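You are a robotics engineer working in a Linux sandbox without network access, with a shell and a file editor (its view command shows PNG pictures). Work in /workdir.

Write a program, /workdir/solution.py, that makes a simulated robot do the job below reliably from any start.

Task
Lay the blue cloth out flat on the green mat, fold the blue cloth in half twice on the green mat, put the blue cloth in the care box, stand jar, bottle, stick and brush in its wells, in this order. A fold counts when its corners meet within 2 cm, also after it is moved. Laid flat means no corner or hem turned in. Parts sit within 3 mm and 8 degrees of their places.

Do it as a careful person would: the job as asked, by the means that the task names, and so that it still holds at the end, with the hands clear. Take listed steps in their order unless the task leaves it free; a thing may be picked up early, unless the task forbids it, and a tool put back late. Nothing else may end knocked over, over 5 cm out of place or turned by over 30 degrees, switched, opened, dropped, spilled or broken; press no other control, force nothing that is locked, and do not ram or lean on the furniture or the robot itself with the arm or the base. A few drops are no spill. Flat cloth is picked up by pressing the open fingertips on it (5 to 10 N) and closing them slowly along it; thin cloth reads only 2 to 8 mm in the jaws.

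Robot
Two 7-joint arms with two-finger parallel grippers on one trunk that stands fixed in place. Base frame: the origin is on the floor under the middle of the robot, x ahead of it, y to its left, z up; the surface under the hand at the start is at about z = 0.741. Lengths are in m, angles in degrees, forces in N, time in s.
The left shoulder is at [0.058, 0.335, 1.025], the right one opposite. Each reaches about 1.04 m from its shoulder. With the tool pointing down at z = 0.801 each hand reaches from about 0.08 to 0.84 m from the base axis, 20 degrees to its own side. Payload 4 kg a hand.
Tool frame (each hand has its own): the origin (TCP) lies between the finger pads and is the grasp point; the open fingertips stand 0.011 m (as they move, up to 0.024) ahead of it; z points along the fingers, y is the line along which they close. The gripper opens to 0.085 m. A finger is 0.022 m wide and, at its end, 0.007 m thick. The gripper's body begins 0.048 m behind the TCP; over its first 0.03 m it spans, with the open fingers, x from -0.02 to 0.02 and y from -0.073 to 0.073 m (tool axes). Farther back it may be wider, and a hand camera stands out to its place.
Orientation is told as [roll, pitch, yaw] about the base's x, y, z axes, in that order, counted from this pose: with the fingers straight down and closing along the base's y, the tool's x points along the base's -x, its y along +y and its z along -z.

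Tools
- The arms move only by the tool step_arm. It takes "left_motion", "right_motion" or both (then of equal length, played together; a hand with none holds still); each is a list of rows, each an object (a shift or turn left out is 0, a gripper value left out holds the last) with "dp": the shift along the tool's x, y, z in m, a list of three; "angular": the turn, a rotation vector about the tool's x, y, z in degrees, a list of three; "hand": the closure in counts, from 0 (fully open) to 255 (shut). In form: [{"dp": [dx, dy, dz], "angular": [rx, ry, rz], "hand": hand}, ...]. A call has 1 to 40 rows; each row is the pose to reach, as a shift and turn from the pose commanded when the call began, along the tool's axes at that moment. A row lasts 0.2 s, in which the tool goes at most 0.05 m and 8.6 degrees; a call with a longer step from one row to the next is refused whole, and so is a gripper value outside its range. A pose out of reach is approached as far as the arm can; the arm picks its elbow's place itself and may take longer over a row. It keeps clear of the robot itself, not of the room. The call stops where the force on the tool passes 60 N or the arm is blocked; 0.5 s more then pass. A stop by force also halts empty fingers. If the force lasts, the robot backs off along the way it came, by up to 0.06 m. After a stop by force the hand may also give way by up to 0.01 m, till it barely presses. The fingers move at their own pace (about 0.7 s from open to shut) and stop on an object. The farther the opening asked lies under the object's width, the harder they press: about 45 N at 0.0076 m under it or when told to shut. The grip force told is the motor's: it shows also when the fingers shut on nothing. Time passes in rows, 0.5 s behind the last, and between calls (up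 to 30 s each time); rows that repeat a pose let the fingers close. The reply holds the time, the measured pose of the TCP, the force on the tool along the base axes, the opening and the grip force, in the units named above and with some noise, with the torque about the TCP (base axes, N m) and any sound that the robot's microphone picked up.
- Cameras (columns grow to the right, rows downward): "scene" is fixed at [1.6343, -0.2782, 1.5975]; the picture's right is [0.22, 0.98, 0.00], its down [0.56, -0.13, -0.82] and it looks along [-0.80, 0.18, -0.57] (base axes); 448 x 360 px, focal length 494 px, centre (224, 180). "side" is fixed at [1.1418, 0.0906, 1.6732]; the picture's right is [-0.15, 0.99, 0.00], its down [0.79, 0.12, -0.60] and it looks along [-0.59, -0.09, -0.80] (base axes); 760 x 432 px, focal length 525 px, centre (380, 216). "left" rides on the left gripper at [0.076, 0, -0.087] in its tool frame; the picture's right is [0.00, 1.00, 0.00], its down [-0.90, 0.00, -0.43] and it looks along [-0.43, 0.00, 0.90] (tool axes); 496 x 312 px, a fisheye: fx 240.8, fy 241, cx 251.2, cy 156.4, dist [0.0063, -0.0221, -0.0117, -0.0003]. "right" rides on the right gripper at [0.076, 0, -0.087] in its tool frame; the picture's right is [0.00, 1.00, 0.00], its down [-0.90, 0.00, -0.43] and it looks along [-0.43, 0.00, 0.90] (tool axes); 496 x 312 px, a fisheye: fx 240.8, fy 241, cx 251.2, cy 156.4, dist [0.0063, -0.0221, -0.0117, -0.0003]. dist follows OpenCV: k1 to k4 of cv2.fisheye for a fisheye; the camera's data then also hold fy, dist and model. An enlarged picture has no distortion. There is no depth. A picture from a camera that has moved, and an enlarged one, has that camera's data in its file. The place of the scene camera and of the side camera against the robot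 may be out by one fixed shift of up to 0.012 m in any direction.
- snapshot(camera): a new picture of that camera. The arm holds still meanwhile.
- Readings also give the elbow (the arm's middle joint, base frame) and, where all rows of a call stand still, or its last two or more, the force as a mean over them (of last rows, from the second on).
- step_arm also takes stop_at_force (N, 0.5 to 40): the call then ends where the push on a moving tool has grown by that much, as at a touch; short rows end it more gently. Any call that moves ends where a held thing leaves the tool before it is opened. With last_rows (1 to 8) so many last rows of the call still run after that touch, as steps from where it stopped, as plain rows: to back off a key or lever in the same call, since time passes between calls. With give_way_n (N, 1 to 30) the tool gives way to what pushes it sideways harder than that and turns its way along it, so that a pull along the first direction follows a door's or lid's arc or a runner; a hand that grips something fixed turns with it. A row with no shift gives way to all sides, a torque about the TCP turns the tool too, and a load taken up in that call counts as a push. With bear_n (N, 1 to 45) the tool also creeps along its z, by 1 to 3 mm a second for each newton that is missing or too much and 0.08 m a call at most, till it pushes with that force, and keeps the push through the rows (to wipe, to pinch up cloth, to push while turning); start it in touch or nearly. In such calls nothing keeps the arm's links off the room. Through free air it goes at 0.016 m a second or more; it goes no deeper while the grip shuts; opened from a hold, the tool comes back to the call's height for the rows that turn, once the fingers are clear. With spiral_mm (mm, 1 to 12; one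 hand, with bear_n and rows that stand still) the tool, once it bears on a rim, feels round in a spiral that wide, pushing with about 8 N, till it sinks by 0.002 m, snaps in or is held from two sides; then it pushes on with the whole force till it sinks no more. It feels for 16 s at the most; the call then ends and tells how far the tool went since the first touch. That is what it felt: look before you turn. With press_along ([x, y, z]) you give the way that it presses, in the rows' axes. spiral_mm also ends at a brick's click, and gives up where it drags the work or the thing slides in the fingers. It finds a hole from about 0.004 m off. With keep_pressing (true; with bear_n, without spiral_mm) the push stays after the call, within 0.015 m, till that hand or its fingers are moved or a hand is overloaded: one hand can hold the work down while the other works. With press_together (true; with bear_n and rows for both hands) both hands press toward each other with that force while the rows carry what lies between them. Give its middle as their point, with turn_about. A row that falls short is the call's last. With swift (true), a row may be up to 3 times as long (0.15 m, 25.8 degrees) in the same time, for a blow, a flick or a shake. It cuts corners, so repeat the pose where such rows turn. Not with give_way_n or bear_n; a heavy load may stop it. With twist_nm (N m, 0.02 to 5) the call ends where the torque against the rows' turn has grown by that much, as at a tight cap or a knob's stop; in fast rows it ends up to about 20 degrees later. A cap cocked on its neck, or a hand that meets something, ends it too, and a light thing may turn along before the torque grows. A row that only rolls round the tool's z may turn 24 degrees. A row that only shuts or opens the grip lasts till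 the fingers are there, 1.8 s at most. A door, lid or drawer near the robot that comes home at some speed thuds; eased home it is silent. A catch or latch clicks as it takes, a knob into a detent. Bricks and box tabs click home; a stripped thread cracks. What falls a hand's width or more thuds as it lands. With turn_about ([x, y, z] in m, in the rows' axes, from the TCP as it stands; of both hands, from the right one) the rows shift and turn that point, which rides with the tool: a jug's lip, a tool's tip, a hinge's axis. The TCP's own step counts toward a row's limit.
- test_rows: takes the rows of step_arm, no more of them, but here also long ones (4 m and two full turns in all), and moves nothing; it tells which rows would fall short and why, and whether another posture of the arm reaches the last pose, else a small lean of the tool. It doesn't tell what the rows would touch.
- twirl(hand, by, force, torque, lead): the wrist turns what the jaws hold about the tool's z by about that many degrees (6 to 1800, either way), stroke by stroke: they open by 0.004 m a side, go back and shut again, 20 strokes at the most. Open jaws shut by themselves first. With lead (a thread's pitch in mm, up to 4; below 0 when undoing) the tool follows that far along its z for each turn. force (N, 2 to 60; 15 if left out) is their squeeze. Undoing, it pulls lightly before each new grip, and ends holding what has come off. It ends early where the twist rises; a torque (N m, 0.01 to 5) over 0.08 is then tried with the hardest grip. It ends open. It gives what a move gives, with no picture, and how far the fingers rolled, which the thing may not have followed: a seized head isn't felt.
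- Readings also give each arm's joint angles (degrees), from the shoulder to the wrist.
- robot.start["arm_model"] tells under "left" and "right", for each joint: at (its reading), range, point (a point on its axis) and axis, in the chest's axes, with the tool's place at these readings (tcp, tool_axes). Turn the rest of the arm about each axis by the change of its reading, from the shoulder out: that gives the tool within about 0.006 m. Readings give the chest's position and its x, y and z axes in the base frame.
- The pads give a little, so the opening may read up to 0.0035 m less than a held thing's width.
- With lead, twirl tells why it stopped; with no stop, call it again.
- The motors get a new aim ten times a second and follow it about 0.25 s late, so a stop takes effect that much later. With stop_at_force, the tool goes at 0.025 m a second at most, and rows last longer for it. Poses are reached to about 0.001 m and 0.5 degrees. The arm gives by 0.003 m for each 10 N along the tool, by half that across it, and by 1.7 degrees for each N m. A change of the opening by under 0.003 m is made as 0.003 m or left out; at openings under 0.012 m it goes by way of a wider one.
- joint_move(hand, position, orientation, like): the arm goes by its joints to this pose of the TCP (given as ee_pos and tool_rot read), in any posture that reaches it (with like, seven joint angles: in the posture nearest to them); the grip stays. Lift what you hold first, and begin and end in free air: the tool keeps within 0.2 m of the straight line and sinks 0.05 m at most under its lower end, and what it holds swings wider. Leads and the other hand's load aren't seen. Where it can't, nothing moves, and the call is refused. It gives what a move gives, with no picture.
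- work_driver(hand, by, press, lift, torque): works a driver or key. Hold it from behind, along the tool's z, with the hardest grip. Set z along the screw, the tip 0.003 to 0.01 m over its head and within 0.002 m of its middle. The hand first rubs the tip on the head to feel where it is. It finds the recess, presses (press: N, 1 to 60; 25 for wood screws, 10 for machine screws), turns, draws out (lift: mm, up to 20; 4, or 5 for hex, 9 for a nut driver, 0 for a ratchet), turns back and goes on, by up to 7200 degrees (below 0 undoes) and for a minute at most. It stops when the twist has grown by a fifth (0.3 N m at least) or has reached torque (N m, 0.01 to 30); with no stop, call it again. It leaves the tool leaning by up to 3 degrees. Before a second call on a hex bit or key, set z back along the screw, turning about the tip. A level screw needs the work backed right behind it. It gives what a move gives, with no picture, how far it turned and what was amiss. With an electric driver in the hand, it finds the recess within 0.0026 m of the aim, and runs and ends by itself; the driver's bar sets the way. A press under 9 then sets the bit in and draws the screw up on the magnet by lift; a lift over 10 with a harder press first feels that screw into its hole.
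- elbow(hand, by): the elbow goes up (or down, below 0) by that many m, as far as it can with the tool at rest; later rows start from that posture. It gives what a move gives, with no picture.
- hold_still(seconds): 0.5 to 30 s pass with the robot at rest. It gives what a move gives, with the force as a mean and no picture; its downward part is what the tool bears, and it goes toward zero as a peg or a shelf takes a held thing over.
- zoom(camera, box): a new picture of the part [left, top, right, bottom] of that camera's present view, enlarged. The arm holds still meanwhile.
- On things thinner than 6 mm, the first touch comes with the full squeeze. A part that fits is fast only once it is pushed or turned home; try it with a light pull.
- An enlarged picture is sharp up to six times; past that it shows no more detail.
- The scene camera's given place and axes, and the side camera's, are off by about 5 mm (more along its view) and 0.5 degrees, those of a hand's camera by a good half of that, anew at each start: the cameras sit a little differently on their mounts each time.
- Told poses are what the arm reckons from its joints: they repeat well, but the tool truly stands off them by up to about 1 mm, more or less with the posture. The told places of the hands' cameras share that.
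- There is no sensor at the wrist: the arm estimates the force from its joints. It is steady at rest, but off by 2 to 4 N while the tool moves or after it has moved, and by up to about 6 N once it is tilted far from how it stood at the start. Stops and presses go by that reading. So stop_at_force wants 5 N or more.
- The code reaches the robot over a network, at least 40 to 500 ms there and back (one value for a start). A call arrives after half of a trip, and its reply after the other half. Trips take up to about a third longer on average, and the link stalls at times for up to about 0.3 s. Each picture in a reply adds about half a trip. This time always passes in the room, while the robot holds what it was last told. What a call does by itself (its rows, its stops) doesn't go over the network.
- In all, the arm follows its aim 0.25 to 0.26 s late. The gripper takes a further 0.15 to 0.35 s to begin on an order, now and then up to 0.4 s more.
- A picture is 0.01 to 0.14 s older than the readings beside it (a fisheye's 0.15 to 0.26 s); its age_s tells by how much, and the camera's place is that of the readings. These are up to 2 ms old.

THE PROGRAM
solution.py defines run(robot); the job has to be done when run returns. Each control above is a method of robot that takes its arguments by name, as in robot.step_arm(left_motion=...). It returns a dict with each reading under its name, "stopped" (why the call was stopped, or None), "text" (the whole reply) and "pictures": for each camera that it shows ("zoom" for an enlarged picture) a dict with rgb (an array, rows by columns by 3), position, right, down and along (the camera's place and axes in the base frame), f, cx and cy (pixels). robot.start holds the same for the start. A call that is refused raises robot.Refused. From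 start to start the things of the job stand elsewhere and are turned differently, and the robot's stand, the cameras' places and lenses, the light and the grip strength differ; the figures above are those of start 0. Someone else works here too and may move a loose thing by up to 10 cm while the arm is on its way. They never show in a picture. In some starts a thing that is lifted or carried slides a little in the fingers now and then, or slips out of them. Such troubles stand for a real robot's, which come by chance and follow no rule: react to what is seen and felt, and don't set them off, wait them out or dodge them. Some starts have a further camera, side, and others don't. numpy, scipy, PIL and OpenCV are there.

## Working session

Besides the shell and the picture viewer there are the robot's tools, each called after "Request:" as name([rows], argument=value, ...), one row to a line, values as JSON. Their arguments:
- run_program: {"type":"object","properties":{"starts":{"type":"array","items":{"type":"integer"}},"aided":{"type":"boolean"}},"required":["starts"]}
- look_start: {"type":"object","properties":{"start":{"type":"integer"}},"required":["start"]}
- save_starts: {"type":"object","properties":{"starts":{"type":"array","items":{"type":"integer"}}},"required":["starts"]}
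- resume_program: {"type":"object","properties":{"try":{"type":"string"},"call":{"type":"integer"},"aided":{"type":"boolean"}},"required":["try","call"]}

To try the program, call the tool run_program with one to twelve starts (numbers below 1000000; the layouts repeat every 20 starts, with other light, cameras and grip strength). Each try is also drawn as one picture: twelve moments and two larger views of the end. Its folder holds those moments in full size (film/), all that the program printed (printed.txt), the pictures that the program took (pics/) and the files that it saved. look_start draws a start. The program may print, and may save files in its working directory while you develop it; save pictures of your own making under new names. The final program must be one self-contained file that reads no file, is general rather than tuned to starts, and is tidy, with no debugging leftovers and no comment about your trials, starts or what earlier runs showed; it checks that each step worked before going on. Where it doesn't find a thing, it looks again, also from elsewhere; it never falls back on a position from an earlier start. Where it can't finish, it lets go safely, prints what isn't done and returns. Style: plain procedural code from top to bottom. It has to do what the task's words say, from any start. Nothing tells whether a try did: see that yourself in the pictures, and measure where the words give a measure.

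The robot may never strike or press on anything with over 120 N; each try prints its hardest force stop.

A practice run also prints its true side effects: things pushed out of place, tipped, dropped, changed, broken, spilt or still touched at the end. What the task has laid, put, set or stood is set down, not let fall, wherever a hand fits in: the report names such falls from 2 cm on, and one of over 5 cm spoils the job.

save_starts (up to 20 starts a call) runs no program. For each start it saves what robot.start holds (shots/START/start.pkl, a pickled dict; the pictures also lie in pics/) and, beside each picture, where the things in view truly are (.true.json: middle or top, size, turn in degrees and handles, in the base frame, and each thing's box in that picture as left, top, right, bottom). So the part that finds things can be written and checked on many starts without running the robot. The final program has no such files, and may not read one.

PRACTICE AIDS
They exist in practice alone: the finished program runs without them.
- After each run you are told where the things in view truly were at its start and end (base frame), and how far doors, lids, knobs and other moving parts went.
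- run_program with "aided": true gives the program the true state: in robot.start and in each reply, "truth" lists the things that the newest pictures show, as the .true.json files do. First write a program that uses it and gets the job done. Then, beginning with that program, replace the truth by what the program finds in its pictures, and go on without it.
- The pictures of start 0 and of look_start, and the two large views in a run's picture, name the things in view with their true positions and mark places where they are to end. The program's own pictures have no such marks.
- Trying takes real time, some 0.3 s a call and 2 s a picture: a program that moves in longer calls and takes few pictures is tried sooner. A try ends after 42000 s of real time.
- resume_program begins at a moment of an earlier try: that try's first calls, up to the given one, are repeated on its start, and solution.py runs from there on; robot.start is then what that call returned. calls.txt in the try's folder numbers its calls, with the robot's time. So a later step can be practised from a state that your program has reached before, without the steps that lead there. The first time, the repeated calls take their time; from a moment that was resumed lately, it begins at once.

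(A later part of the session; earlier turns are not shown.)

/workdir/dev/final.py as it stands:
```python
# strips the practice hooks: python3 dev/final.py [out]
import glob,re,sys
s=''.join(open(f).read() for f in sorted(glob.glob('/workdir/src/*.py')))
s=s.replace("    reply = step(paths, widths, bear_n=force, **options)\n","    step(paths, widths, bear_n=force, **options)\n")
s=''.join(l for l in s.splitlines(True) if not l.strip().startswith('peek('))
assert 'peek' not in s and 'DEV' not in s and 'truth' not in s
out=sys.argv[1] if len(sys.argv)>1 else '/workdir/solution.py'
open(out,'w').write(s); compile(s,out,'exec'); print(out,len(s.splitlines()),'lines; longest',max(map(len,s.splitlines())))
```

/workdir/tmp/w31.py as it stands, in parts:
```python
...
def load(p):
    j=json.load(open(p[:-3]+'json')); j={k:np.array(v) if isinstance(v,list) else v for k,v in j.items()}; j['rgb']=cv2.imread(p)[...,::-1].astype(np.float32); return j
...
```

```bash
cd /workdir; grep -a "in well\|take\|well " tmp/notes.txt | tail -32 | cut -c1-150
```

```text
189.5 take right jar 0.043 0.0 ([-71, 453], 0.74, 0)
196.7 well 0.02 [-0.0, 0.0]
208.1 in well jar 0.9702227 [-0.0008, 0.0015] ([-6, 708], 0.74, 0)
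214.7 take left bottle 0.03 0.0 ([-1, 0], 0.74, 0)
231.9 take right bottle 0.03 0.0 ([43, 448], 0.74, 0)
239.3 well 0.02 [-0.0, 0.0]
250.7 in well bottle 0.96960044 [-0.0008, 0.0021] ([108, 761], 0.74, 0)
256.9 take left stick 0.025 0.0 ([0, 0], 0.74, 0)
272.7 take right stick 0.025 0.0 ([-45, 299], 0.74, 0)
280.5 well 0.02 [0.0, 0.0]
291.9 in well stick 0.97079974 [-0.0007, 0.0016] ([20, 662], 0.74, 0)
299.3 take right brush 0.02 -0.0 ([0, 0], 0.74, 0)
309.7 well 0.02 [0.0, -0.0]
321.1 in well brush 0.9612435 [-0.0001, 0.0012] ([-48, 715], 0.74, 0)
322.7 in well jar 0.97021997 [-0.0009, 0.0015] ([-6, 708], 0.74, 0)
323.9 in well bottle 0.40390614 [-0.0006, 0.0001] ([108, 761], 0.74, 0)
331.3 take right bottle 0.0 -0.0 ([106, 773], 0.74, 0)
338.9 take right bottle 0.0 -0.0 ([108, 776], 0.74, 0)
346.5 take right bottle 0.0 -0.0 ([109, 776], 0.74, 0)
354.1 take right bottle 0.0 0.0 ([109, 777], 0.74, 0)
361.7 take right bottle 0.0 0.0 ([109, 777], 0.74, 0)
369.3 take right bottle 0.0 0.0 ([109, 777], 0.74, 0)
376.9 take right bottle 0.0 0.0 ([108, 776], 0.74, 0)
384.5 take right bottle 0.0 -0.0 ([109, 777], 0.74, 0)
392.1 take right bottle 0.0 -0.0 ([109, 776], 0.74, 0)
399.7 take right bottle 0.0 -0.0 ([108, 776], 0.74, 0)
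407.3 take right bottle 0.0 -0.0 ([109, 777], 0.74, 0)
414.9 take right bottle 0.0 0.0 ([109, 777], 0.74, 0)
422.5 take right bottle 0.0 0.0 ([109, 776], 0.74, 0)
430.1 take right bottle 0.0 0.0 ([109, 776], 0.74, 0)
437.7 take right bottle 0.0 0.0 ([109, 776], 0.74, 0)
445.3 take right bottle 0.0 0.0 ([109, 776], 0.74, 0)
```

Request:
run_program(starts=[172,173,174,175,176,177,178,179,180,181,182,183], aided=true)

```text
start 172: the program ran to its end; ended at 290 s after 130 calls; force stops 0; side effects: none; picture: runs/052_start172/film.png
truly, at the start (base frame, m): blue cloth middle [0.713, 0.323, 0.759], its own corners [[0.598, 0.373, 0.741], [0.691, 0.337, 0.74], [0.861, 0.322, 0.741], [0.672, 0.295, 0.741]], 27% lying open; green mat top [0.61, 0.0, 0.741], turned -90.0 degrees; care box top [0.615, -0.345, 0.746], turned -90.0 degrees; polish jar middle [0.488, 0.265, 0.763], turned -58.0 degrees; dip bottle middle [0.478, 0.441, 0.777], turned 162.0 degrees; rouge stick middle [0.429, 0.347, 0.769], turned -129.0 degrees; dusting brush middle [0.505, 0.332, 0.777], turned -176.0 degrees; walnut care box middle [0.58, -0.345, 0.755], turned -90.0 degrees
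truly, at the end (base frame, m): blue cloth middle [0.713, 0.323, 0.759], its own corners [[0.598, 0.373, 0.741], [0.691, 0.337, 0.74], [0.861, 0.322, 0.741], [0.672, 0.295, 0.741]], 27% lying open; green mat top [0.61, 0.0, 0.741], turned -90.0 degrees; care box top [0.615, -0.345, 0.746], turned -90.0 degrees; polish jar middle [0.476, -0.274, 0.773], turned -58.0 degrees; dip bottle middle [0.478, 0.441, 0.777], turned 162.0 degrees; rouge stick middle [0.429, 0.347, 0.769], turned -129.0 degrees; dusting brush middle [0.475, -0.428, 0.787], turned 12.0 degrees; walnut care box middle [0.58, -0.345, 0.755], turned -90.0 degrees
done ['jar', 'brush']

start 173: the program ran to its end; ended at 319 s after 171 calls; force stops 0; side effects: none; picture: runs/052_start173/film.png
truly, at the start (base frame, m): blue cloth middle [0.749, 0.252, 0.758], its own corners [[0.657, 0.335, 0.748], [0.724, 0.258, 0.74], [0.906, 0.21, 0.741], [0.673, 0.228, 0.744]], 30% lying open; green mat top [0.61, 0.0, 0.741], turned -90.0 degrees; care box top [0.615, -0.345, 0.746], turned -90.0 degrees; polish jar middle [0.689, 0.389, 0.763], turned -101.0 degrees; dip bottle middle [0.574, 0.256, 0.777], turned 81.0 degrees; rouge stick middle [0.492, 0.294, 0.769], turned -165.0 degrees; dusting brush middle [0.452, 0.439, 0.777], turned 69.0 degrees
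truly, at the end (base frame, m): blue cloth middle [0.749, 0.252, 0.757], its own corners [[0.67, 0.297, 0.746], [0.724, 0.258, 0.74], [0.906, 0.21, 0.741], [0.673, 0.228, 0.744]], 29% lying open; green mat top [0.61, 0.0, 0.741], turned -90.0 degrees; care box top [0.615, -0.371, 0.746], turned -90.0 degrees; polish jar middle [0.585, -0.309, 0.768], turned 89.0 degrees; dip bottle middle [0.574, 0.256, 0.777], turned 81.0 degrees; rouge stick middle [0.492, 0.294, 0.769], turned -165.0 degrees; dusting brush middle [0.452, 0.439, 0.777], turned 69.0 degrees; walnut care box middle [0.579, -0.371, 0.755], turned -90.0 degrees
the jar could not be stood in its well
done []

start 174: the program ran to its end; ended at 294 s after 127 calls; force stops 0; side effects: none; picture: runs/052_start174/film.png
truly, at the start (base frame, m): blue cloth middle [0.784, 0.129, 0.759], its own corners [[0.684, 0.187, 0.741], [0.757, 0.134, 0.741], [0.944, 0.111, 0.741], [0.74, 0.118, 0.755]], 24% lying open; green mat top [0.66, -0.1, 0.741], turned -90.0 degrees; care box top [0.665, -0.445, 0.746], turned -90.0 degrees; polish jar middle [0.49, 0.242, 0.763], turned -56.0 degrees; dip bottle middle [0.589, 0.166, 0.777], turned 71.0 degrees; rouge stick middle [0.728, 0.282, 0.769], turned 176.0 degrees; dusting brush middle [0.498, 0.157, 0.777], turned 17.0 degrees; walnut care box middle [0.63, -0.445, 0.755], turned -90.0 degrees
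truly, at the end (base frame, m): blue cloth middle [0.784, 0.129, 0.759], its own corners [[0.684, 0.187, 0.741], [0.757, 0.134, 0.741], [0.944, 0.111, 0.741], [0.74, 0.118, 0.755]], 24% lying open; green mat top [0.66, -0.1, 0.741], turned -90.0 degrees; care box top [0.665, -0.445, 0.746], turned -90.0 degrees; polish jar middle [0.526, -0.373, 0.773], turned -56.0 degrees; dip bottle middle [0.526, -0.432, 0.787], turned -99.0 degrees; rouge stick middle [0.728, 0.282, 0.769], turned 176.0 degrees; dusting brush middle [0.498, 0.157, 0.777], turned 17.0 degrees; walnut care box middle [0.63, -0.445, 0.755], turned -90.0 degrees
done ['jar', 'bottle']

start 175: the program ran to its end; ended at 222 s after 122 calls; force stops 0; side effects: none; picture: runs/052_start175/film.png
truly, at the start (base frame, m): blue cloth middle [0.669, 0.289, 0.757], its own corners [[0.546, 0.298, 0.741], [0.644, 0.286, 0.741], [0.816, 0.35, 0.741], [0.64, 0.222, 0.741]], 27% lying open; green mat top [0.51, 0.0, 0.741], turned -90.0 degrees; care box top [0.515, -0.345, 0.746], turned -90.0 degrees; polish jar middle [0.366, 0.422, 0.763], turned 30.0 degrees; dip bottle middle [0.473, 0.307, 0.777], turned -124.0 degrees; rouge stick middle [0.308, 0.346, 0.769], turned -153.0 degrees; dusting brush middle [0.321, 0.244, 0.777], turned -41.0 degrees; walnut care box middle [0.48, -0.345, 0.755], turned -90.0 degrees
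truly, at the end (base frame, m): blue cloth middle [0.669, 0.289, 0.757], its own corners [[0.546, 0.298, 0.741], [0.644, 0.286, 0.741], [0.816, 0.35, 0.741], [0.64, 0.222, 0.741]], 27% lying open; green mat top [0.51, 0.0, 0.741], turned -90.0 degrees; care box top [0.515, -0.345, 0.746], turned -90.0 degrees; polish jar middle [0.377, -0.273, 0.773], turned 29.0 degrees; dip bottle middle [0.473, 0.307, 0.777], turned -124.0 degrees; rouge stick middle [0.376, -0.381, 0.779], turned -139.0 degrees; dusting brush middle [0.321, 0.244, 0.777], turned -41.0 degrees; walnut care box middle [0.48, -0.345, 0.755], turned -90.0 degrees
  ! 137.9 job/lay_at_wall stopped in row 7 (right hand): the held thing left the tool; the comma 
done ['jar', 'stick']

start 176: the program ran to its end; ended at 228 s after 114 calls; force stops 0; side effects: none; picture: runs/052_start176/film.png
truly, at the start (base frame, m): blue cloth middle [0.63, 0.254, 0.762], its own corners [[0.534, 0.316, 0.741], [0.63, 0.268, 0.741], [0.769, 0.227, 0.741], [0.576, 0.26, 0.768]], 21% lying open; green mat top [0.51, -0.05, 0.741], turned -90.0 degrees; care box top [0.515, -0.395, 0.746], turned -90.0 degrees; polish jar middle [0.454, 0.294, 0.763], turned -1.0 degrees; dip bottle middle [0.498, 0.218, 0.777], turned 175.0 degrees; rouge stick middle [0.495, 0.349, 0.769], turned 155.0 degrees; dusting brush middle [0.365, 0.317, 0.777], turned 23.0 degrees; walnut care box middle [0.48, -0.395, 0.755], turned -90.0 degrees
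truly, at the end (base frame, m): blue cloth middle [0.63, 0.254, 0.762], its own corners [[0.534, 0.316, 0.741], [0.63, 0.268, 0.741], [0.769, 0.227, 0.741], [0.576, 0.26, 0.768]], 21% lying open; green mat top [0.51, -0.05, 0.741], turned -90.0 degrees; care box top [0.517, -0.395, 0.746], turned -90.0 degrees; polish jar middle [0.378, -0.322, 0.773], turned -177.0 degrees; dip bottle middle [0.498, 0.218, 0.777], turned 175.0 degrees; rouge stick middle [0.495, 0.349, 0.769], turned 155.0 degrees; dusting brush middle [0.365, 0.317, 0.777], turned 23.0 degrees; walnut care box middle [0.482, -0.395, 0.755], turned -90.0 degrees
done ['jar']

start 177: the program ran to its end; ended at 259 s after 126 calls; force stops 0; side effects: none; picture: runs/052_start177/film.png
truly, at the start (base frame, m): blue cloth middle [0.613, 0.265, 0.759], its own corners [[0.501, 0.291, 0.741], [0.598, 0.26, 0.741], [0.76, 0.239, 0.741], [0.581, 0.205, 0.742]], 25% lying open; green mat top [0.51, 0.0, 0.741], turned -90.0 degrees; care box top [0.515, -0.345, 0.746], turned -90.0 degrees; polish jar middle [0.437, 0.299, 0.763], turned 124.0 degrees; dip bottle middle [0.368, 0.442, 0.777], turned 24.0 degrees; rouge stick middle [0.33, 0.316, 0.769], turned -4.0 degrees; dusting brush middle [0.459, 0.394, 0.777], turned 49.0 degrees; walnut care box middle [0.48, -0.345, 0.755], turned -90.0 degrees
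truly, at the end (base frame, m): blue cloth middle [0.613, 0.265, 0.759], its own corners [[0.501, 0.291, 0.741], [0.598, 0.26, 0.741], [0.76, 0.239, 0.741], [0.581, 0.205, 0.742]], 25% lying open; green mat top [0.51, 0.0, 0.741], turned -90.0 degrees; care box top [0.516, -0.345, 0.746], turned -90.0 degrees; polish jar middle [0.377, -0.274, 0.773], turned 124.0 degrees; dip bottle middle [0.377, -0.332, 0.787], turned -148.0 degrees; rouge stick middle [0.33, 0.316, 0.769], turned -4.0 degrees; dusting brush middle [0.459, 0.394, 0.777], turned 49.0 degrees; walnut care box middle [0.48, -0.345, 0.755], turned -90.0 degrees
done ['jar', 'bottle']

start 178: the program ran to its end; ended at 280 s after 135 calls; force stops 0; side effects: none; picture: runs/052_start178/film.png
truly, at the start (base frame, m): blue cloth middle [0.674, 0.253, 0.756], its own corners [[0.553, 0.274, 0.741], [0.65, 0.244, 0.741], [0.796, 0.306, 0.741], [0.668, 0.153, 0.741]], 27% lying open; green mat top [0.56, -0.1, 0.741], turned -90.0 degrees; care box top [0.565, -0.445, 0.746], turned -90.0 degrees; polish jar middle [0.523, 0.321, 0.763], turned 146.0 degrees; dip bottle middle [0.53, 0.16, 0.777], turned 143.0 degrees; rouge stick middle [0.449, 0.274, 0.769], turned 174.0 degrees; dusting brush middle [0.38, 0.194, 0.777], turned -115.0 degrees; walnut care box middle [0.53, -0.445, 0.755], turned -90.0 degrees
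truly, at the end (base frame, m): blue cloth middle [0.675, 0.253, 0.756], its own corners [[0.555, 0.269, 0.741], [0.65, 0.244, 0.741], [0.795, 0.309, 0.741], [0.668, 0.153, 0.741]], 27% lying open; green mat top [0.56, -0.1, 0.741], turned -90.0 degrees; care box top [0.566, -0.445, 0.746], turned -90.0 degrees; polish jar middle [0.426, -0.373, 0.773], turned 147.0 degrees; dip bottle middle [0.53, 0.16, 0.777], turned 143.0 degrees; rouge stick middle [0.425, -0.481, 0.779], turned 3.0 degrees; dusting brush middle [0.38, 0.194, 0.777], turned -115.0 degrees; walnut care box middle [0.53, -0.445, 0.755], turned -90.0 degrees
done ['jar', 'stick']

start 179: the program ran to its end; ended at 310 s after 151 calls; force stops 0; side effects: none; picture: runs/052_start179/film.png
truly, at the start (base frame, m): blue cloth middle [0.799, 0.238, 0.756], its own corners [[0.698, 0.295, 0.741], [0.78, 0.246, 0.741], [0.955, 0.207, 0.741], [0.766, 0.155, 0.743]], 25% lying open; green mat top [0.66, 0.0, 0.741], turned -90.0 degrees; care box top [0.665, -0.345, 0.746], turned -90.0 degrees; polish jar middle [0.554, 0.43, 0.763], turned -158.0 degrees; dip bottle middle [0.68, 0.409, 0.777], turned 107.0 degrees; rouge stick middle [0.649, 0.263, 0.769], turned 64.0 degrees; dusting brush middle [0.485, 0.46, 0.777], turned -1.0 degrees; walnut care box middle [0.63, -0.345, 0.755], turned -90.0 degrees
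truly, at the end (base frame, m): blue cloth middle [0.799, 0.238, 0.756], its own corners [[0.698, 0.295, 0.741], [0.78, 0.246, 0.741], [0.955, 0.207, 0.741], [0.766, 0.155, 0.743]], 25% lying open; green mat top [0.66, 0.0, 0.741], turned -90.0 degrees; care box top [0.665, -0.345, 0.746], turned -90.0 degrees; polish jar middle [0.526, -0.274, 0.773], turned -156.0 degrees; dip bottle middle [0.68, 0.409, 0.777], turned 107.0 degrees; rouge stick middle [0.649, 0.263, 0.769], turned 64.0 degrees; dusting brush middle [0.526, -0.427, 0.787], turned -166.0 degrees; walnut care box middle [0.63, -0.345, 0.755], turned -90.0 degrees
  ! 259.9 put_in_well/bring stopped in row 12 (right hand): the held thing left the tool; the comm 
done ['jar', 'brush']

start 180: the program ran to its end; ended at 391 s after 194 calls; force stops 0; side effects: none; picture: runs/052_start180/film.png
truly, at the start (base frame, m): blue cloth middle [0.78, 0.292, 0.759], its own corners [[0.661, 0.288, 0.741], [0.763, 0.268, 0.741], [0.91, 0.366, 0.741], [0.758, 0.218, 0.741]], 27% lying open; green mat top [0.61, 0.0, 0.741], turned -90.0 degrees; care box top [0.615, -0.345, 0.746], turned -90.0 degrees; polish jar middle [0.505, 0.228, 0.764], turned 25.0 degrees; dip bottle middle [0.521, 0.35, 0.777], turned 100.0 degrees; rouge stick middle [0.405, 0.465, 0.769], turned -119.0 degrees; dusting brush middle [0.518, 0.285, 0.777], turned -69.0 degrees
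truly, at the end (base frame, m): blue cloth middle [0.78, 0.292, 0.759], its own corners [[0.661, 0.288, 0.741], [0.763, 0.268, 0.741], [0.91, 0.366, 0.741], [0.758, 0.218, 0.741]], 27% lying open; green mat top [0.61, 0.0, 0.741], turned -90.0 degrees; care box top [0.559, -0.315, 0.747], turned -88.0 degrees; polish jar middle [0.417, -0.247, 0.774], turned 23.0 degrees; dip bottle middle [0.521, 0.35, 0.777], turned 100.0 degrees; rouge stick middle [0.405, 0.465, 0.769], turned -119.0 degrees; dusting brush middle [0.518, 0.285, 0.777], turned -69.0 degrees; walnut care box middle [0.523, -0.316, 0.756], turned -88.0 degrees
done ['jar']

start 181: the program ran to its end; ended at 262 s after 141 calls; force stops 0; side effects: none; picture: runs/052_start181/film.png
truly, at the start (base frame, m): blue cloth middle [0.753, 0.34, 0.758], its own corners [[0.637, 0.357, 0.741], [0.737, 0.341, 0.741], [0.877, 0.406, 0.741], [0.726, 0.272, 0.741]], 26% lying open; green mat top [0.61, 0.05, 0.741], turned -90.0 degrees; care box top [0.615, -0.295, 0.746], turned -90.0 degrees; polish jar middle [0.519, 0.359, 0.763], turned 53.0 degrees; dip bottle middle [0.66, 0.492, 0.777], turned -113.0 degrees; rouge stick middle [0.456, 0.497, 0.769], turned 116.0 degrees; dusting brush middle [0.512, 0.42, 0.777], turned 12.0 degrees; walnut care box middle [0.58, -0.295, 0.755], turned -90.0 degrees
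truly, at the end (base frame, m): blue cloth middle [0.753, 0.34, 0.758], its own corners [[0.637, 0.357, 0.741], [0.737, 0.341, 0.741], [0.877, 0.406, 0.741], [0.726, 0.272, 0.741]], 26% lying open; green mat top [0.61, 0.05, 0.741], turned -90.0 degrees; care box top [0.616, -0.293, 0.746], turned -90.0 degrees; polish jar middle [0.476, -0.222, 0.773], turned 54.0 degrees; dip bottle middle [0.476, -0.282, 0.787], turned -74.0 degrees; rouge stick middle [0.456, 0.497, 0.769], turned 116.0 degrees; dusting brush middle [0.512, 0.42, 0.777], turned 12.0 degrees; walnut care box middle [0.58, -0.293, 0.755], turned -90.0 degrees
done ['jar', 'bottle']

start 182: the program ran to its end; ended at 223 s after 124 calls; force stops 0; side effects: none; picture: runs/052_start182/film.png
truly, at the start (base frame, m): blue cloth middle [0.689, 0.198, 0.759], its own corners [[0.575, 0.231, 0.741], [0.663, 0.201, 0.74], [0.843, 0.229, 0.741], [0.653, 0.122, 0.741]], 28% lying open; green mat top [0.56, -0.1, 0.741], turned -90.0 degrees; care box top [0.565, -0.445, 0.746], turned -90.0 degrees; polish jar middle [0.515, 0.188, 0.763], turned 91.0 degrees; dip bottle middle [0.401, 0.339, 0.777], turned 24.0 degrees; rouge stick middle [0.5, 0.245, 0.769], turned 130.0 degrees; dusting brush middle [0.446, 0.227, 0.777], turned -143.0 degrees
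truly, at the end (base frame, m): blue cloth middle [0.689, 0.198, 0.759], its own corners [[0.575, 0.231, 0.741], [0.663, 0.201, 0.74], [0.843, 0.229, 0.741], [0.653, 0.122, 0.741]], 28% lying open; green mat top [0.56, -0.1, 0.741], turned -90.0 degrees; care box top [0.565, -0.445, 0.746], turned -90.0 degrees; polish jar middle [0.426, -0.373, 0.773], turned 91.0 degrees; dip bottle middle [0.401, 0.339, 0.777], turned 24.0 degrees; rouge stick middle [0.426, -0.482, 0.779], turned -50.0 degrees; dusting brush middle [0.446, 0.227, 0.777], turned -143.0 degrees; walnut care box middle [0.53, -0.445, 0.755], turned -90.0 degrees
done ['jar', 'stick']

start 183: the program ran to its end; ended at 268 s after 131 calls; force stops 0; side effects: none; picture: runs/052_start183/film.png
truly, at the start (base frame, m): blue cloth middle [0.662, 0.196, 0.76], its own corners [[0.535, 0.237, 0.743], [0.641, 0.211, 0.741], [0.783, 0.225, 0.741], [0.626, 0.105, 0.742]], 28% lying open; green mat top [0.56, -0.05, 0.741], turned -90.0 degrees; care box top [0.565, -0.395, 0.746], turned -90.0 degrees; polish jar middle [0.419, 0.383, 0.763], turned 174.0 degrees; dip bottle middle [0.533, 0.378, 0.777], turned 17.0 degrees; rouge stick middle [0.445, 0.229, 0.769], turned 25.0 degrees; dusting brush middle [0.377, 0.237, 0.777], turned -53.0 degrees; walnut care box middle [0.53, -0.395, 0.755], turned -90.0 degrees
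truly, at the end (base frame, m): blue cloth middle [0.662, 0.196, 0.76], its own corners [[0.535, 0.237, 0.743], [0.641, 0.211, 0.741], [0.783, 0.225, 0.741], [0.626, 0.105, 0.742]], 28% lying open; green mat top [0.56, -0.05, 0.741], turned -90.0 degrees; care box top [0.566, -0.395, 0.746], turned -90.0 degrees; polish jar middle [0.426, -0.323, 0.773], turned 174.0 degrees; dip bottle middle [0.533, 0.378, 0.777], turned 17.0 degrees; rouge stick middle [0.445, 0.229, 0.769], turned 25.0 degrees; dusting brush middle [0.426, -0.477, 0.787], turned 129.0 degrees; walnut care box middle [0.53, -0.395, 0.755], turned -90.0 degrees
done ['jar', 'brush']
```

```bash
cd /workdir; for s in 173 180; do echo == $s; cut -c1-190 runs/052_start$s/notes.txt | awk '/LAID/{f=1} f' | head -60; done; for s in 172 174 175 176 177 178 179 181 182 183; do echo == $s; cut -c1-150 runs/052_start$s/notes.txt | awk '/LAID/{f=1} f' | grep -v "fits" | head -5; done
```

```text
== 173
119.4 LAID jar [-0.0011, 1.0] 135.0619 ([1, 16], 0.736, 89)
121.0 fits ('jar', 0.36, None, ([-1, -11], 0.736, 89)) ('brush', 0.46, 80, ([-63, 717], 0.74, 0))
123.6 fits ('jar', 0.32, 320, ([25, -21], 0.736, 89))
127.3 fits ('jar', 0.32, None, ([-3, -6], 0.736, 89))
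131.1 fits
134.2 fits ('brush', 0.35, None, ([-537, 530], 0.74, 0))
137.6 fits ('bottle', 0.65, None, ([2, 1], 0.74, 0)) ('stick', 0.66, None, ([2, 1], 0.74, 0)) ('brush', 0.69, None, ([2, 0], 0.74, 0))
141.2 fits
144.8 fits ('jar', 0.31, 320, ([25, -21], 0.736, 89))
150.9 fits
155.1 fits
158.3 fits
161.5 fits ('bottle', 0.66, None, ([1, 2], 0.74, 0)) ('stick', 0.67, None, ([0, 1], 0.74, 0)) ('brush', 0.71, None, ([2, 0], 0.74, 0))
164.8 fits
168.5 fits ('jar', 0.33, None, ([1, -3], 0.736, 89))
174.4 fits ('jar', 0.36, None, ([-4, -8], 0.736, 89)) ('brush', 0.48, 80, ([-63, 716], 0.74, 0))
180.5 take right jar 0.0 0.0087 ([-10, 3], 0.736, 89)
185.4 fits ('jar', 0.39, 0, ([31, -3], 0.736, 89)) ('brush', 0.5, 80, ([-61, 716], 0.74, 0))
188.2 fits ('jar', 0.42, 0, ([33, -1], 0.736, 89))
188.2 lying grip jar 0.045 0.0002 [0.5575, -0.259, 0.744, 90.0, 0.0, 0.0]
193.5 fits ('jar', 0.41, 0, ([31, -3], 0.736, 89))
203.6 fits ('jar', 0.41, 0, ([31, -2], 0.736, 89)) ('brush', 0.34, 80, ([-61, 717], 0.74, 0))
203.6 lying grip jar 0.043 -0.0016 [0.5505, -0.2654, 0.7443, -0.0, 0.0, 0.0]
206.2 fits ('jar', 0.4, 10, ([32, 2], 0.736, 89)) ('brush', 0.39, 80, ([-61, 715], 0.74, 0))
215.6 fits ('jar', 0.38, 0, ([31, -1], 0.736, 89)) ('brush', 0.35, 80, ([-61, 715], 0.74, 0))
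215.6 lying grip jar 0.043 -0.0024 [0.5503, -0.2662, 0.7443, -0.0, 0.0, 0.0]
218.0 fits ('jar', 0.39, 10, ([33, 1], 0.736, 89)) ('brush', 0.39, 80, ([-61, 716], 0.74, 0))
225.6 take right jar 0.0066 0.0021 ([37, -40], 0.741, 89)
230.9 fits ('jar', 0.34, 0, ([29, -2], 0.741, 89))
233.7 fits ('jar', 0.3, 0, ([32, -4], 0.741, 89))
237.4 fits
241.9 fits
246.6 fits ('brush', 0.35, None, ([-536, 529], 0.74, 0))
252.0 fits ('bottle', 0.66, None, ([2, 2], 0.74, 0)) ('stick', 0.67, None, ([2, 1], 0.74, 0)) ('brush', 0.69, None, ([2, 0], 0.74, 0))
255.6 fits
259.2 fits ('jar', 0.31, 330, ([24, -14], 0.741, 89))
262.8 fits
267.4 fits
272.0 fits
276.1 fits ('bottle', 0.66, None, ([0, 2], 0.74, 0)) ('stick', 0.66, None, ([0, 1], 0.74, 0)) ('brush', 0.71, None, ([1, 1], 0.74, 0))
279.5 fits
283.9 fits ('jar', 0.4, None, ([3, -1], 0.741, 89))
292.4 fits ('jar', 0.34, 340, ([34, -9], 0.741, 89)) ('brush', 0.46, 80, ([-62, 745], 0.74, 0))
296.6 fits
300.8 fits
306.6 fits
311.8 fits ('bottle', 0.66, None, ([0, 1], 0.74, 0)) ('stick', 0.68, None, ([-1, 1], 0.74, 0)) ('brush', 0.74, None, ([0, 0], 0.74, 0))
314.9 fits
== 180
125.5 LAID jar [1.0, 0.0006] 90.0338 ([17, 3], 0.743, 89)
128.5 fits ('jar', 0.4, 90, ([-2, 33], 0.743, 89)) ('brush', 0.35, 0, ([-159, 725], 0.74, 0))
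134.3 fits ('jar', 0.46, 90, ([5, 32], 0.743, 89))
134.3 lying grip jar 0.045 0.0147 [0.6901, -0.3525, 0.7432, 0.0, 0.0, 0.0]
138.4 fits ('jar', 0.39, 90, ([-1, 32], 0.743, 89)) ('brush', 0.33, None, ([-202, 634], 0.74, 0))
148.5 fits ('jar', 0.39, 90, ([0, 33], 0.743, 89)) ('brush', 0.34, None, ([-205, 697], 0.74, 0))
148.5 lying grip jar 0.045 0.0088 [0.696, -0.36, 0.7432, -0.0, 0.0, 0.0]
151.4 fits ('jar', 0.39, 90, ([1, 32], 0.743, 89)) ('brush', 0.34, None, ([-202, 641], 0.74, 0))
161.0 fits ('jar', 0.39, 90, ([1, 33], 0.742, 89)) ('brush', 0.34, None, ([-204, 699], 0.74, 0))
161.0 lying grip jar 0.045 0.0089 [0.6959, -0.3669, 0.7432, -0.0, 0.0, 0.0]
163.7 fits ('jar', 0.38, 90, ([2, 32], 0.742, 89)) ('brush', 0.34, None, ([-202, 647], 0.74, 0))
173.1 fits ('jar', 0.4, 90, ([2, 32], 0.742, 89)) ('brush', 0.36, None, ([-203, 700], 0.74, 0))
173.1 lying grip jar 0.045 0.0097 [0.6951, -0.3711, 0.7432, 0.0, 0.0, 0.0]
175.9 fits ('jar', 0.39, 90, ([1, 32], 0.742, 89)) ('brush', 0.34, None, ([-203, 701], 0.74, 0))
185.9 fits ('jar', 0.39, 90, ([2, 32], 0.742, 89)) ('brush', 0.37, None, ([-204, 703], 0.74, 0))
185.9 lying grip jar 0.045 0.0095 [0.6953, -0.378, 0.7432, 0.0, 0.0, 0.0]
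188.7 fits ('jar', 0.38, 90, ([1, 32], 0.742, 89)) ('brush', 0.35, None, ([-204, 703], 0.74, 0))
198.3 fits ('jar', 0.36, 90, ([1, 31], 0.742, 89)) ('brush', 0.35, 0, ([-165, 530], 0.74, 0))
198.3 lying grip jar 0.045 0.0101 [0.6947, -0.3841, 0.7432, -0.0, 0.0, 0.0]
201.0 fits ('jar', 0.36, 90, ([0, 31], 0.742, 89)) ('brush', 0.36, None, ([-204, 705], 0.74, 0))
210.6 fits ('jar', 0.38, 90, ([1, 32], 0.742, 89)) ('brush', 0.39, None, ([-204, 705], 0.74, 0))
210.6 lying grip jar 0.045 0.0091 [0.6957, -0.3925, 0.7432, 0.0, 0.0, 0.0]
213.4 fits ('jar', 0.36, 90, ([2, 31], 0.742, 89)) ('brush', 0.36, None, ([-203, 707], 0.74, 0))
223.2 fits ('jar', 0.38, 90, ([-3, 33], 0.742, 89)) ('brush', 0.37, None, ([-204, 708], 0.74, 0))
223.2 lying grip jar 0.043 0.0035 [0.6999, -0.3948, 0.7435, 90.0, 0.0, 0.0]
231.4 fits ('jar', 0.44, 90, ([2, 33], 0.742, 89))
243.3 take right jar 0.0497 0.0016 ([-4, 30], 0.742, 89)
254.5 fits
259.0 fits
262.9 fits
267.1 fits ('jar', 0.66, 310, ([3, -1], 0.737, 90)) ('brush', 0.38, None, ([-470, 374], 0.74, 0))
267.1 lying grip jar 0.043 0.0357 [0.7965, -0.2089, 0.7405, -50.0, 6.9002, 1.1777]
272.7 fits ('jar', 0.59, 320, ([1, -2], 0.737, 90))
280.7 take right jar 0.0427 0.0011 ([-3, 0], 0.738, 90)
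294.3 fits ('jar', 0.64, 300, ([2, -2], 0.738, 89))
299.0 fits ('jar', 0.71, 310, ([0, -1], 0.738, 89))
309.0 take right jar 0.0427 -0.0006 ([3, -6], 0.738, 89)
322.3 fits ('jar', 0.6, None, ([2, -1], 0.741, 0))
329.3 take right jar 0.0432 0.0009 ([2, 0], 0.741, 0)
353.2 well 0.13 [-0.0591, 0.0251]
356.4 fits ('jar', 0.62, None, ([2, 0], 0.741, 0))
363.1 take right jar 0.0432 0.0002 ([2, 0], 0.741, 0)
374.0 well 0.02 [0.0004, -0.0001]
378.4 aim jar [-0.0001, -0.0002] ([0, 0], 0.793, 0) [-1.9, -2.4]
383.3 down [0.0002, -0.0002, 0.0016] [0.7, -0.1, -0.1]
387.8 in well jar 0.96541166 [0.0003, -0.0008] ([0, 0], 0.751, 0)
== 172
197.1 LAID brush [1.0, -0.0002] 119.9858 ([-2, 10], 0.743, 90)
200.0 lying grip brush 0.02 0.0067 [0.6784, -0.3263, 0.7458, -60.0, 0.0, 0.0]
213.9 take right brush 0.0197 0.0003 ([-8, 12], 0.743, 90)
240.1 take right brush 0.0197 -0.0 ([-14, 15], 0.738, 90)
259.8 take right brush 0.02 -0.0003 ([0, 0], 0.741, 0)
== 174
195.4 LAID bottle [-0.0001, -1.0] 59.997 ([-5, -17], 0.739, 90)
199.9 lying grip bottle 0.03 0.0233 [0.6878, -0.4934, 0.745, 60.0, 0.0, 0.0]
214.9 take right bottle 0.0296 0.0012 ([-8, -13], 0.739, 90)
243.8 take right bottle 0.0296 -0.0007 ([-11, 17], 0.735, 90)
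264.7 take right bottle 0.0296 0.0003 ([1, 0], 0.741, 0)
== 175
158.1 LAID stick [-1.0, -0.0026] -89.8501 ([37, 316], 0.739, 90)
179.3 take right stick 0.0247 -0.001 ([6, -10], 0.739, 90)
198.6 take right stick 0.0247 0.0005 ([1, 2], 0.741, 0)
206.8 well 0.02 [-0.0009, -0.0004]
210.4 aim stick [0.0002, -0.0001] ([0, 1], 0.793, 1) [0.8, 0.9]
== 176
121.6 LAID jar [1.0, 0.001] 90.0544 ([16, 3], 0.738, 89)
124.5 lying grip jar 0.045 0.0084 [0.5894, -0.368, 0.7436, -10.0, 0.0, 0.0]
134.3 take right jar 0.0472 0.0009 ([9, 0], 0.738, 89)
149.9 lying grip jar 0.043 0.1692 [0.4928, -0.0795, 0.7408, 40.0, 0.0, 0.0]
160.0 take right jar 0.0428 -0.0001 ([2, 3], 0.733, 89)
== 177
172.1 LAID bottle [0.0013, 1.0] 209.9229 ([-10, 1], 0.743, 90)
173.9 lying grip bottle 0.03 0.0061 [0.493, -0.2849, 0.7463, 30.0, 0.0, 0.0]
184.5 take right bottle 0.0296 -0.0001 ([-6, -3], 0.743, 90)
212.2 take right bottle 0.0296 -0.0004 ([-13, 15], 0.739, 90)
231.3 take right bottle 0.0296 0.0005 ([1, 0], 0.741, 0)
== 178
185.2 LAID stick [-0.0004, -1.0] -45.0219 ([-3, -5], 0.742, 90)
187.0 lying grip stick 0.025 0.0041 [0.5852, -0.5079, 0.7457, -40.0, 0.0, 0.0]
199.9 lying grip stick 0.025 0.0088 [0.5893, -0.5017, 0.7457, -30.0, 0.0, 0.0]
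210.5 take right stick 0.0249 0.0008 ([-4, 2], 0.741, 90)
235.7 take right stick 0.0249 -0.0005 ([-6, 10], 0.737, 90)
== 179
193.1 LAID brush [-1.0, -0.0003] -29.9825 ([-14, 4], 0.742, 90)
196.1 lying grip brush 0.02 0.0264 [0.6159, -0.3665, 0.7441, -30.0, 0.0, 0.0]
205.2 take right brush 0.0196 0.0023 ([-11, 6], 0.742, 90)
232.3 take right brush 0.0196 0.0011 ([-11, 17], 0.738, 90)
250.2 take right brush 0.02 0.0008 ([0, 0], 0.741, 0)
== 181
155.9 LAID bottle [-0.0036, 1.0] 180.2036 ([-8, 17], 0.74, 90)
157.3 lying grip bottle 0.074 0.0079 [0.5886, -0.2135, 0.7365, 90.0, 0.0, 0.0]
168.9 take right bottle 0.0739 0.0014 ([0, 8], 0.74, 90)
184.9 lying grip bottle 0.03 0.171 [0.4862, 0.0163, 0.7419, 40.0, 0.0, 0.0]
196.3 take right bottle 0.029 0.001 ([9, 7], 0.736, 90)
== 182
151.9 LAID stick [0.0006, -1.0] 30.0315 ([-1, -7], 0.744, 90)
153.3 lying grip stick 0.025 0.0035 [0.5944, -0.5079, 0.7448, 20.0, 0.0, 0.0]
161.3 take right stick 0.0244 0.0013 ([-10, -4], 0.744, 90)
184.0 take right stick 0.0247 0.001 ([-7, 11], 0.74, 90)
200.3 take right stick 0.0247 0.0003 ([2, 0], 0.741, 0)
== 183
179.3 LAID brush [-1.0, -0.0023] -134.8696 ([-9, -7], 0.744, 90)
182.2 lying grip brush 0.02 0.0194 [0.5149, -0.4125, 0.7444, 50.0, 0.0, 0.0]
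194.2 take right brush 0.0195 0.0017 ([-9, -11], 0.744, 90)
222.1 take right brush 0.0195 0.0007 ([-12, 18], 0.74, 90)
240.2 take right brush 0.0198 0.0 ([0, 0], 0.741, 0)
```

```bash
cd /workdir; python3 - <<'E'
import pickle,cv2,numpy as np
ims=[]
for s,ts in((173,(121.0,185.4,203.6)),(180,(128.5,134.3,148.5))):
    L=pickle.load(open(f'runs/052_start{s}/log.pkl','rb'))
    for t in ts:
        tag,p,T=min((e for e in L if isinstance(e[1],dict) and 'time' in e[1]),key=lambda e:abs(e[1]['time']-t+0.5))
        im=cv2.imdecode(p['rgb'],1)[...,::-1]; ims.append(cv2.resize(im,(480,480))); print(tag,p['time'],im.shape)
cv2.imwrite('tmp/t.png',np.vstack([np.hstack(ims[:3]),np.hstack(ims[3:])]))
E
```

```text
stand_in_well/reach_over 121.0 (496, 496, 3)
stand_in_well/reach_over 185.4 (496, 496, 3)
stand_in_well/reach_over 203.6 (496, 496, 3)
stand_in_well/reach_over 128.5 (496, 496, 3)
reach_over/look_round 134.3 (496, 496, 3)
stand_in_well/reach_over 148.5 (496, 496, 3)
```

View /workdir/tmp/t.png

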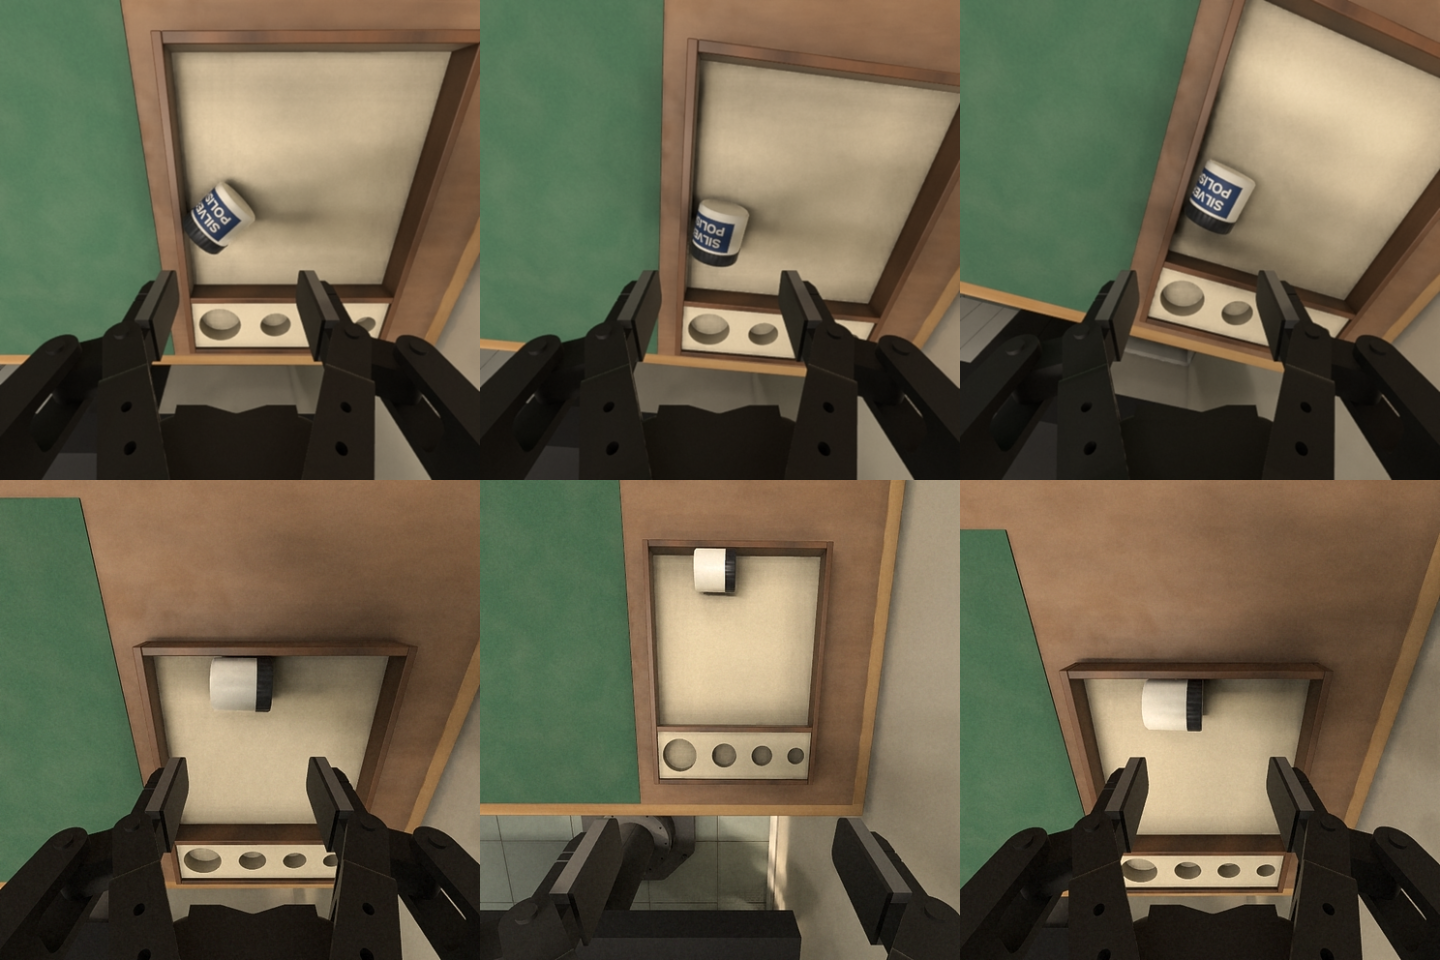

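```bash
cd /workdir; python3 dev/final.py; cp solution.py tmp/solution_v053.py; rm -rf tmp/src_v053; cp -r src tmp/src_v053; python3 -m pyflakes solution.py 2>&1 | head
```

```text
/workdir/solution.py 1914 lines; longest 120
python3.13: No module named pyflakes
```

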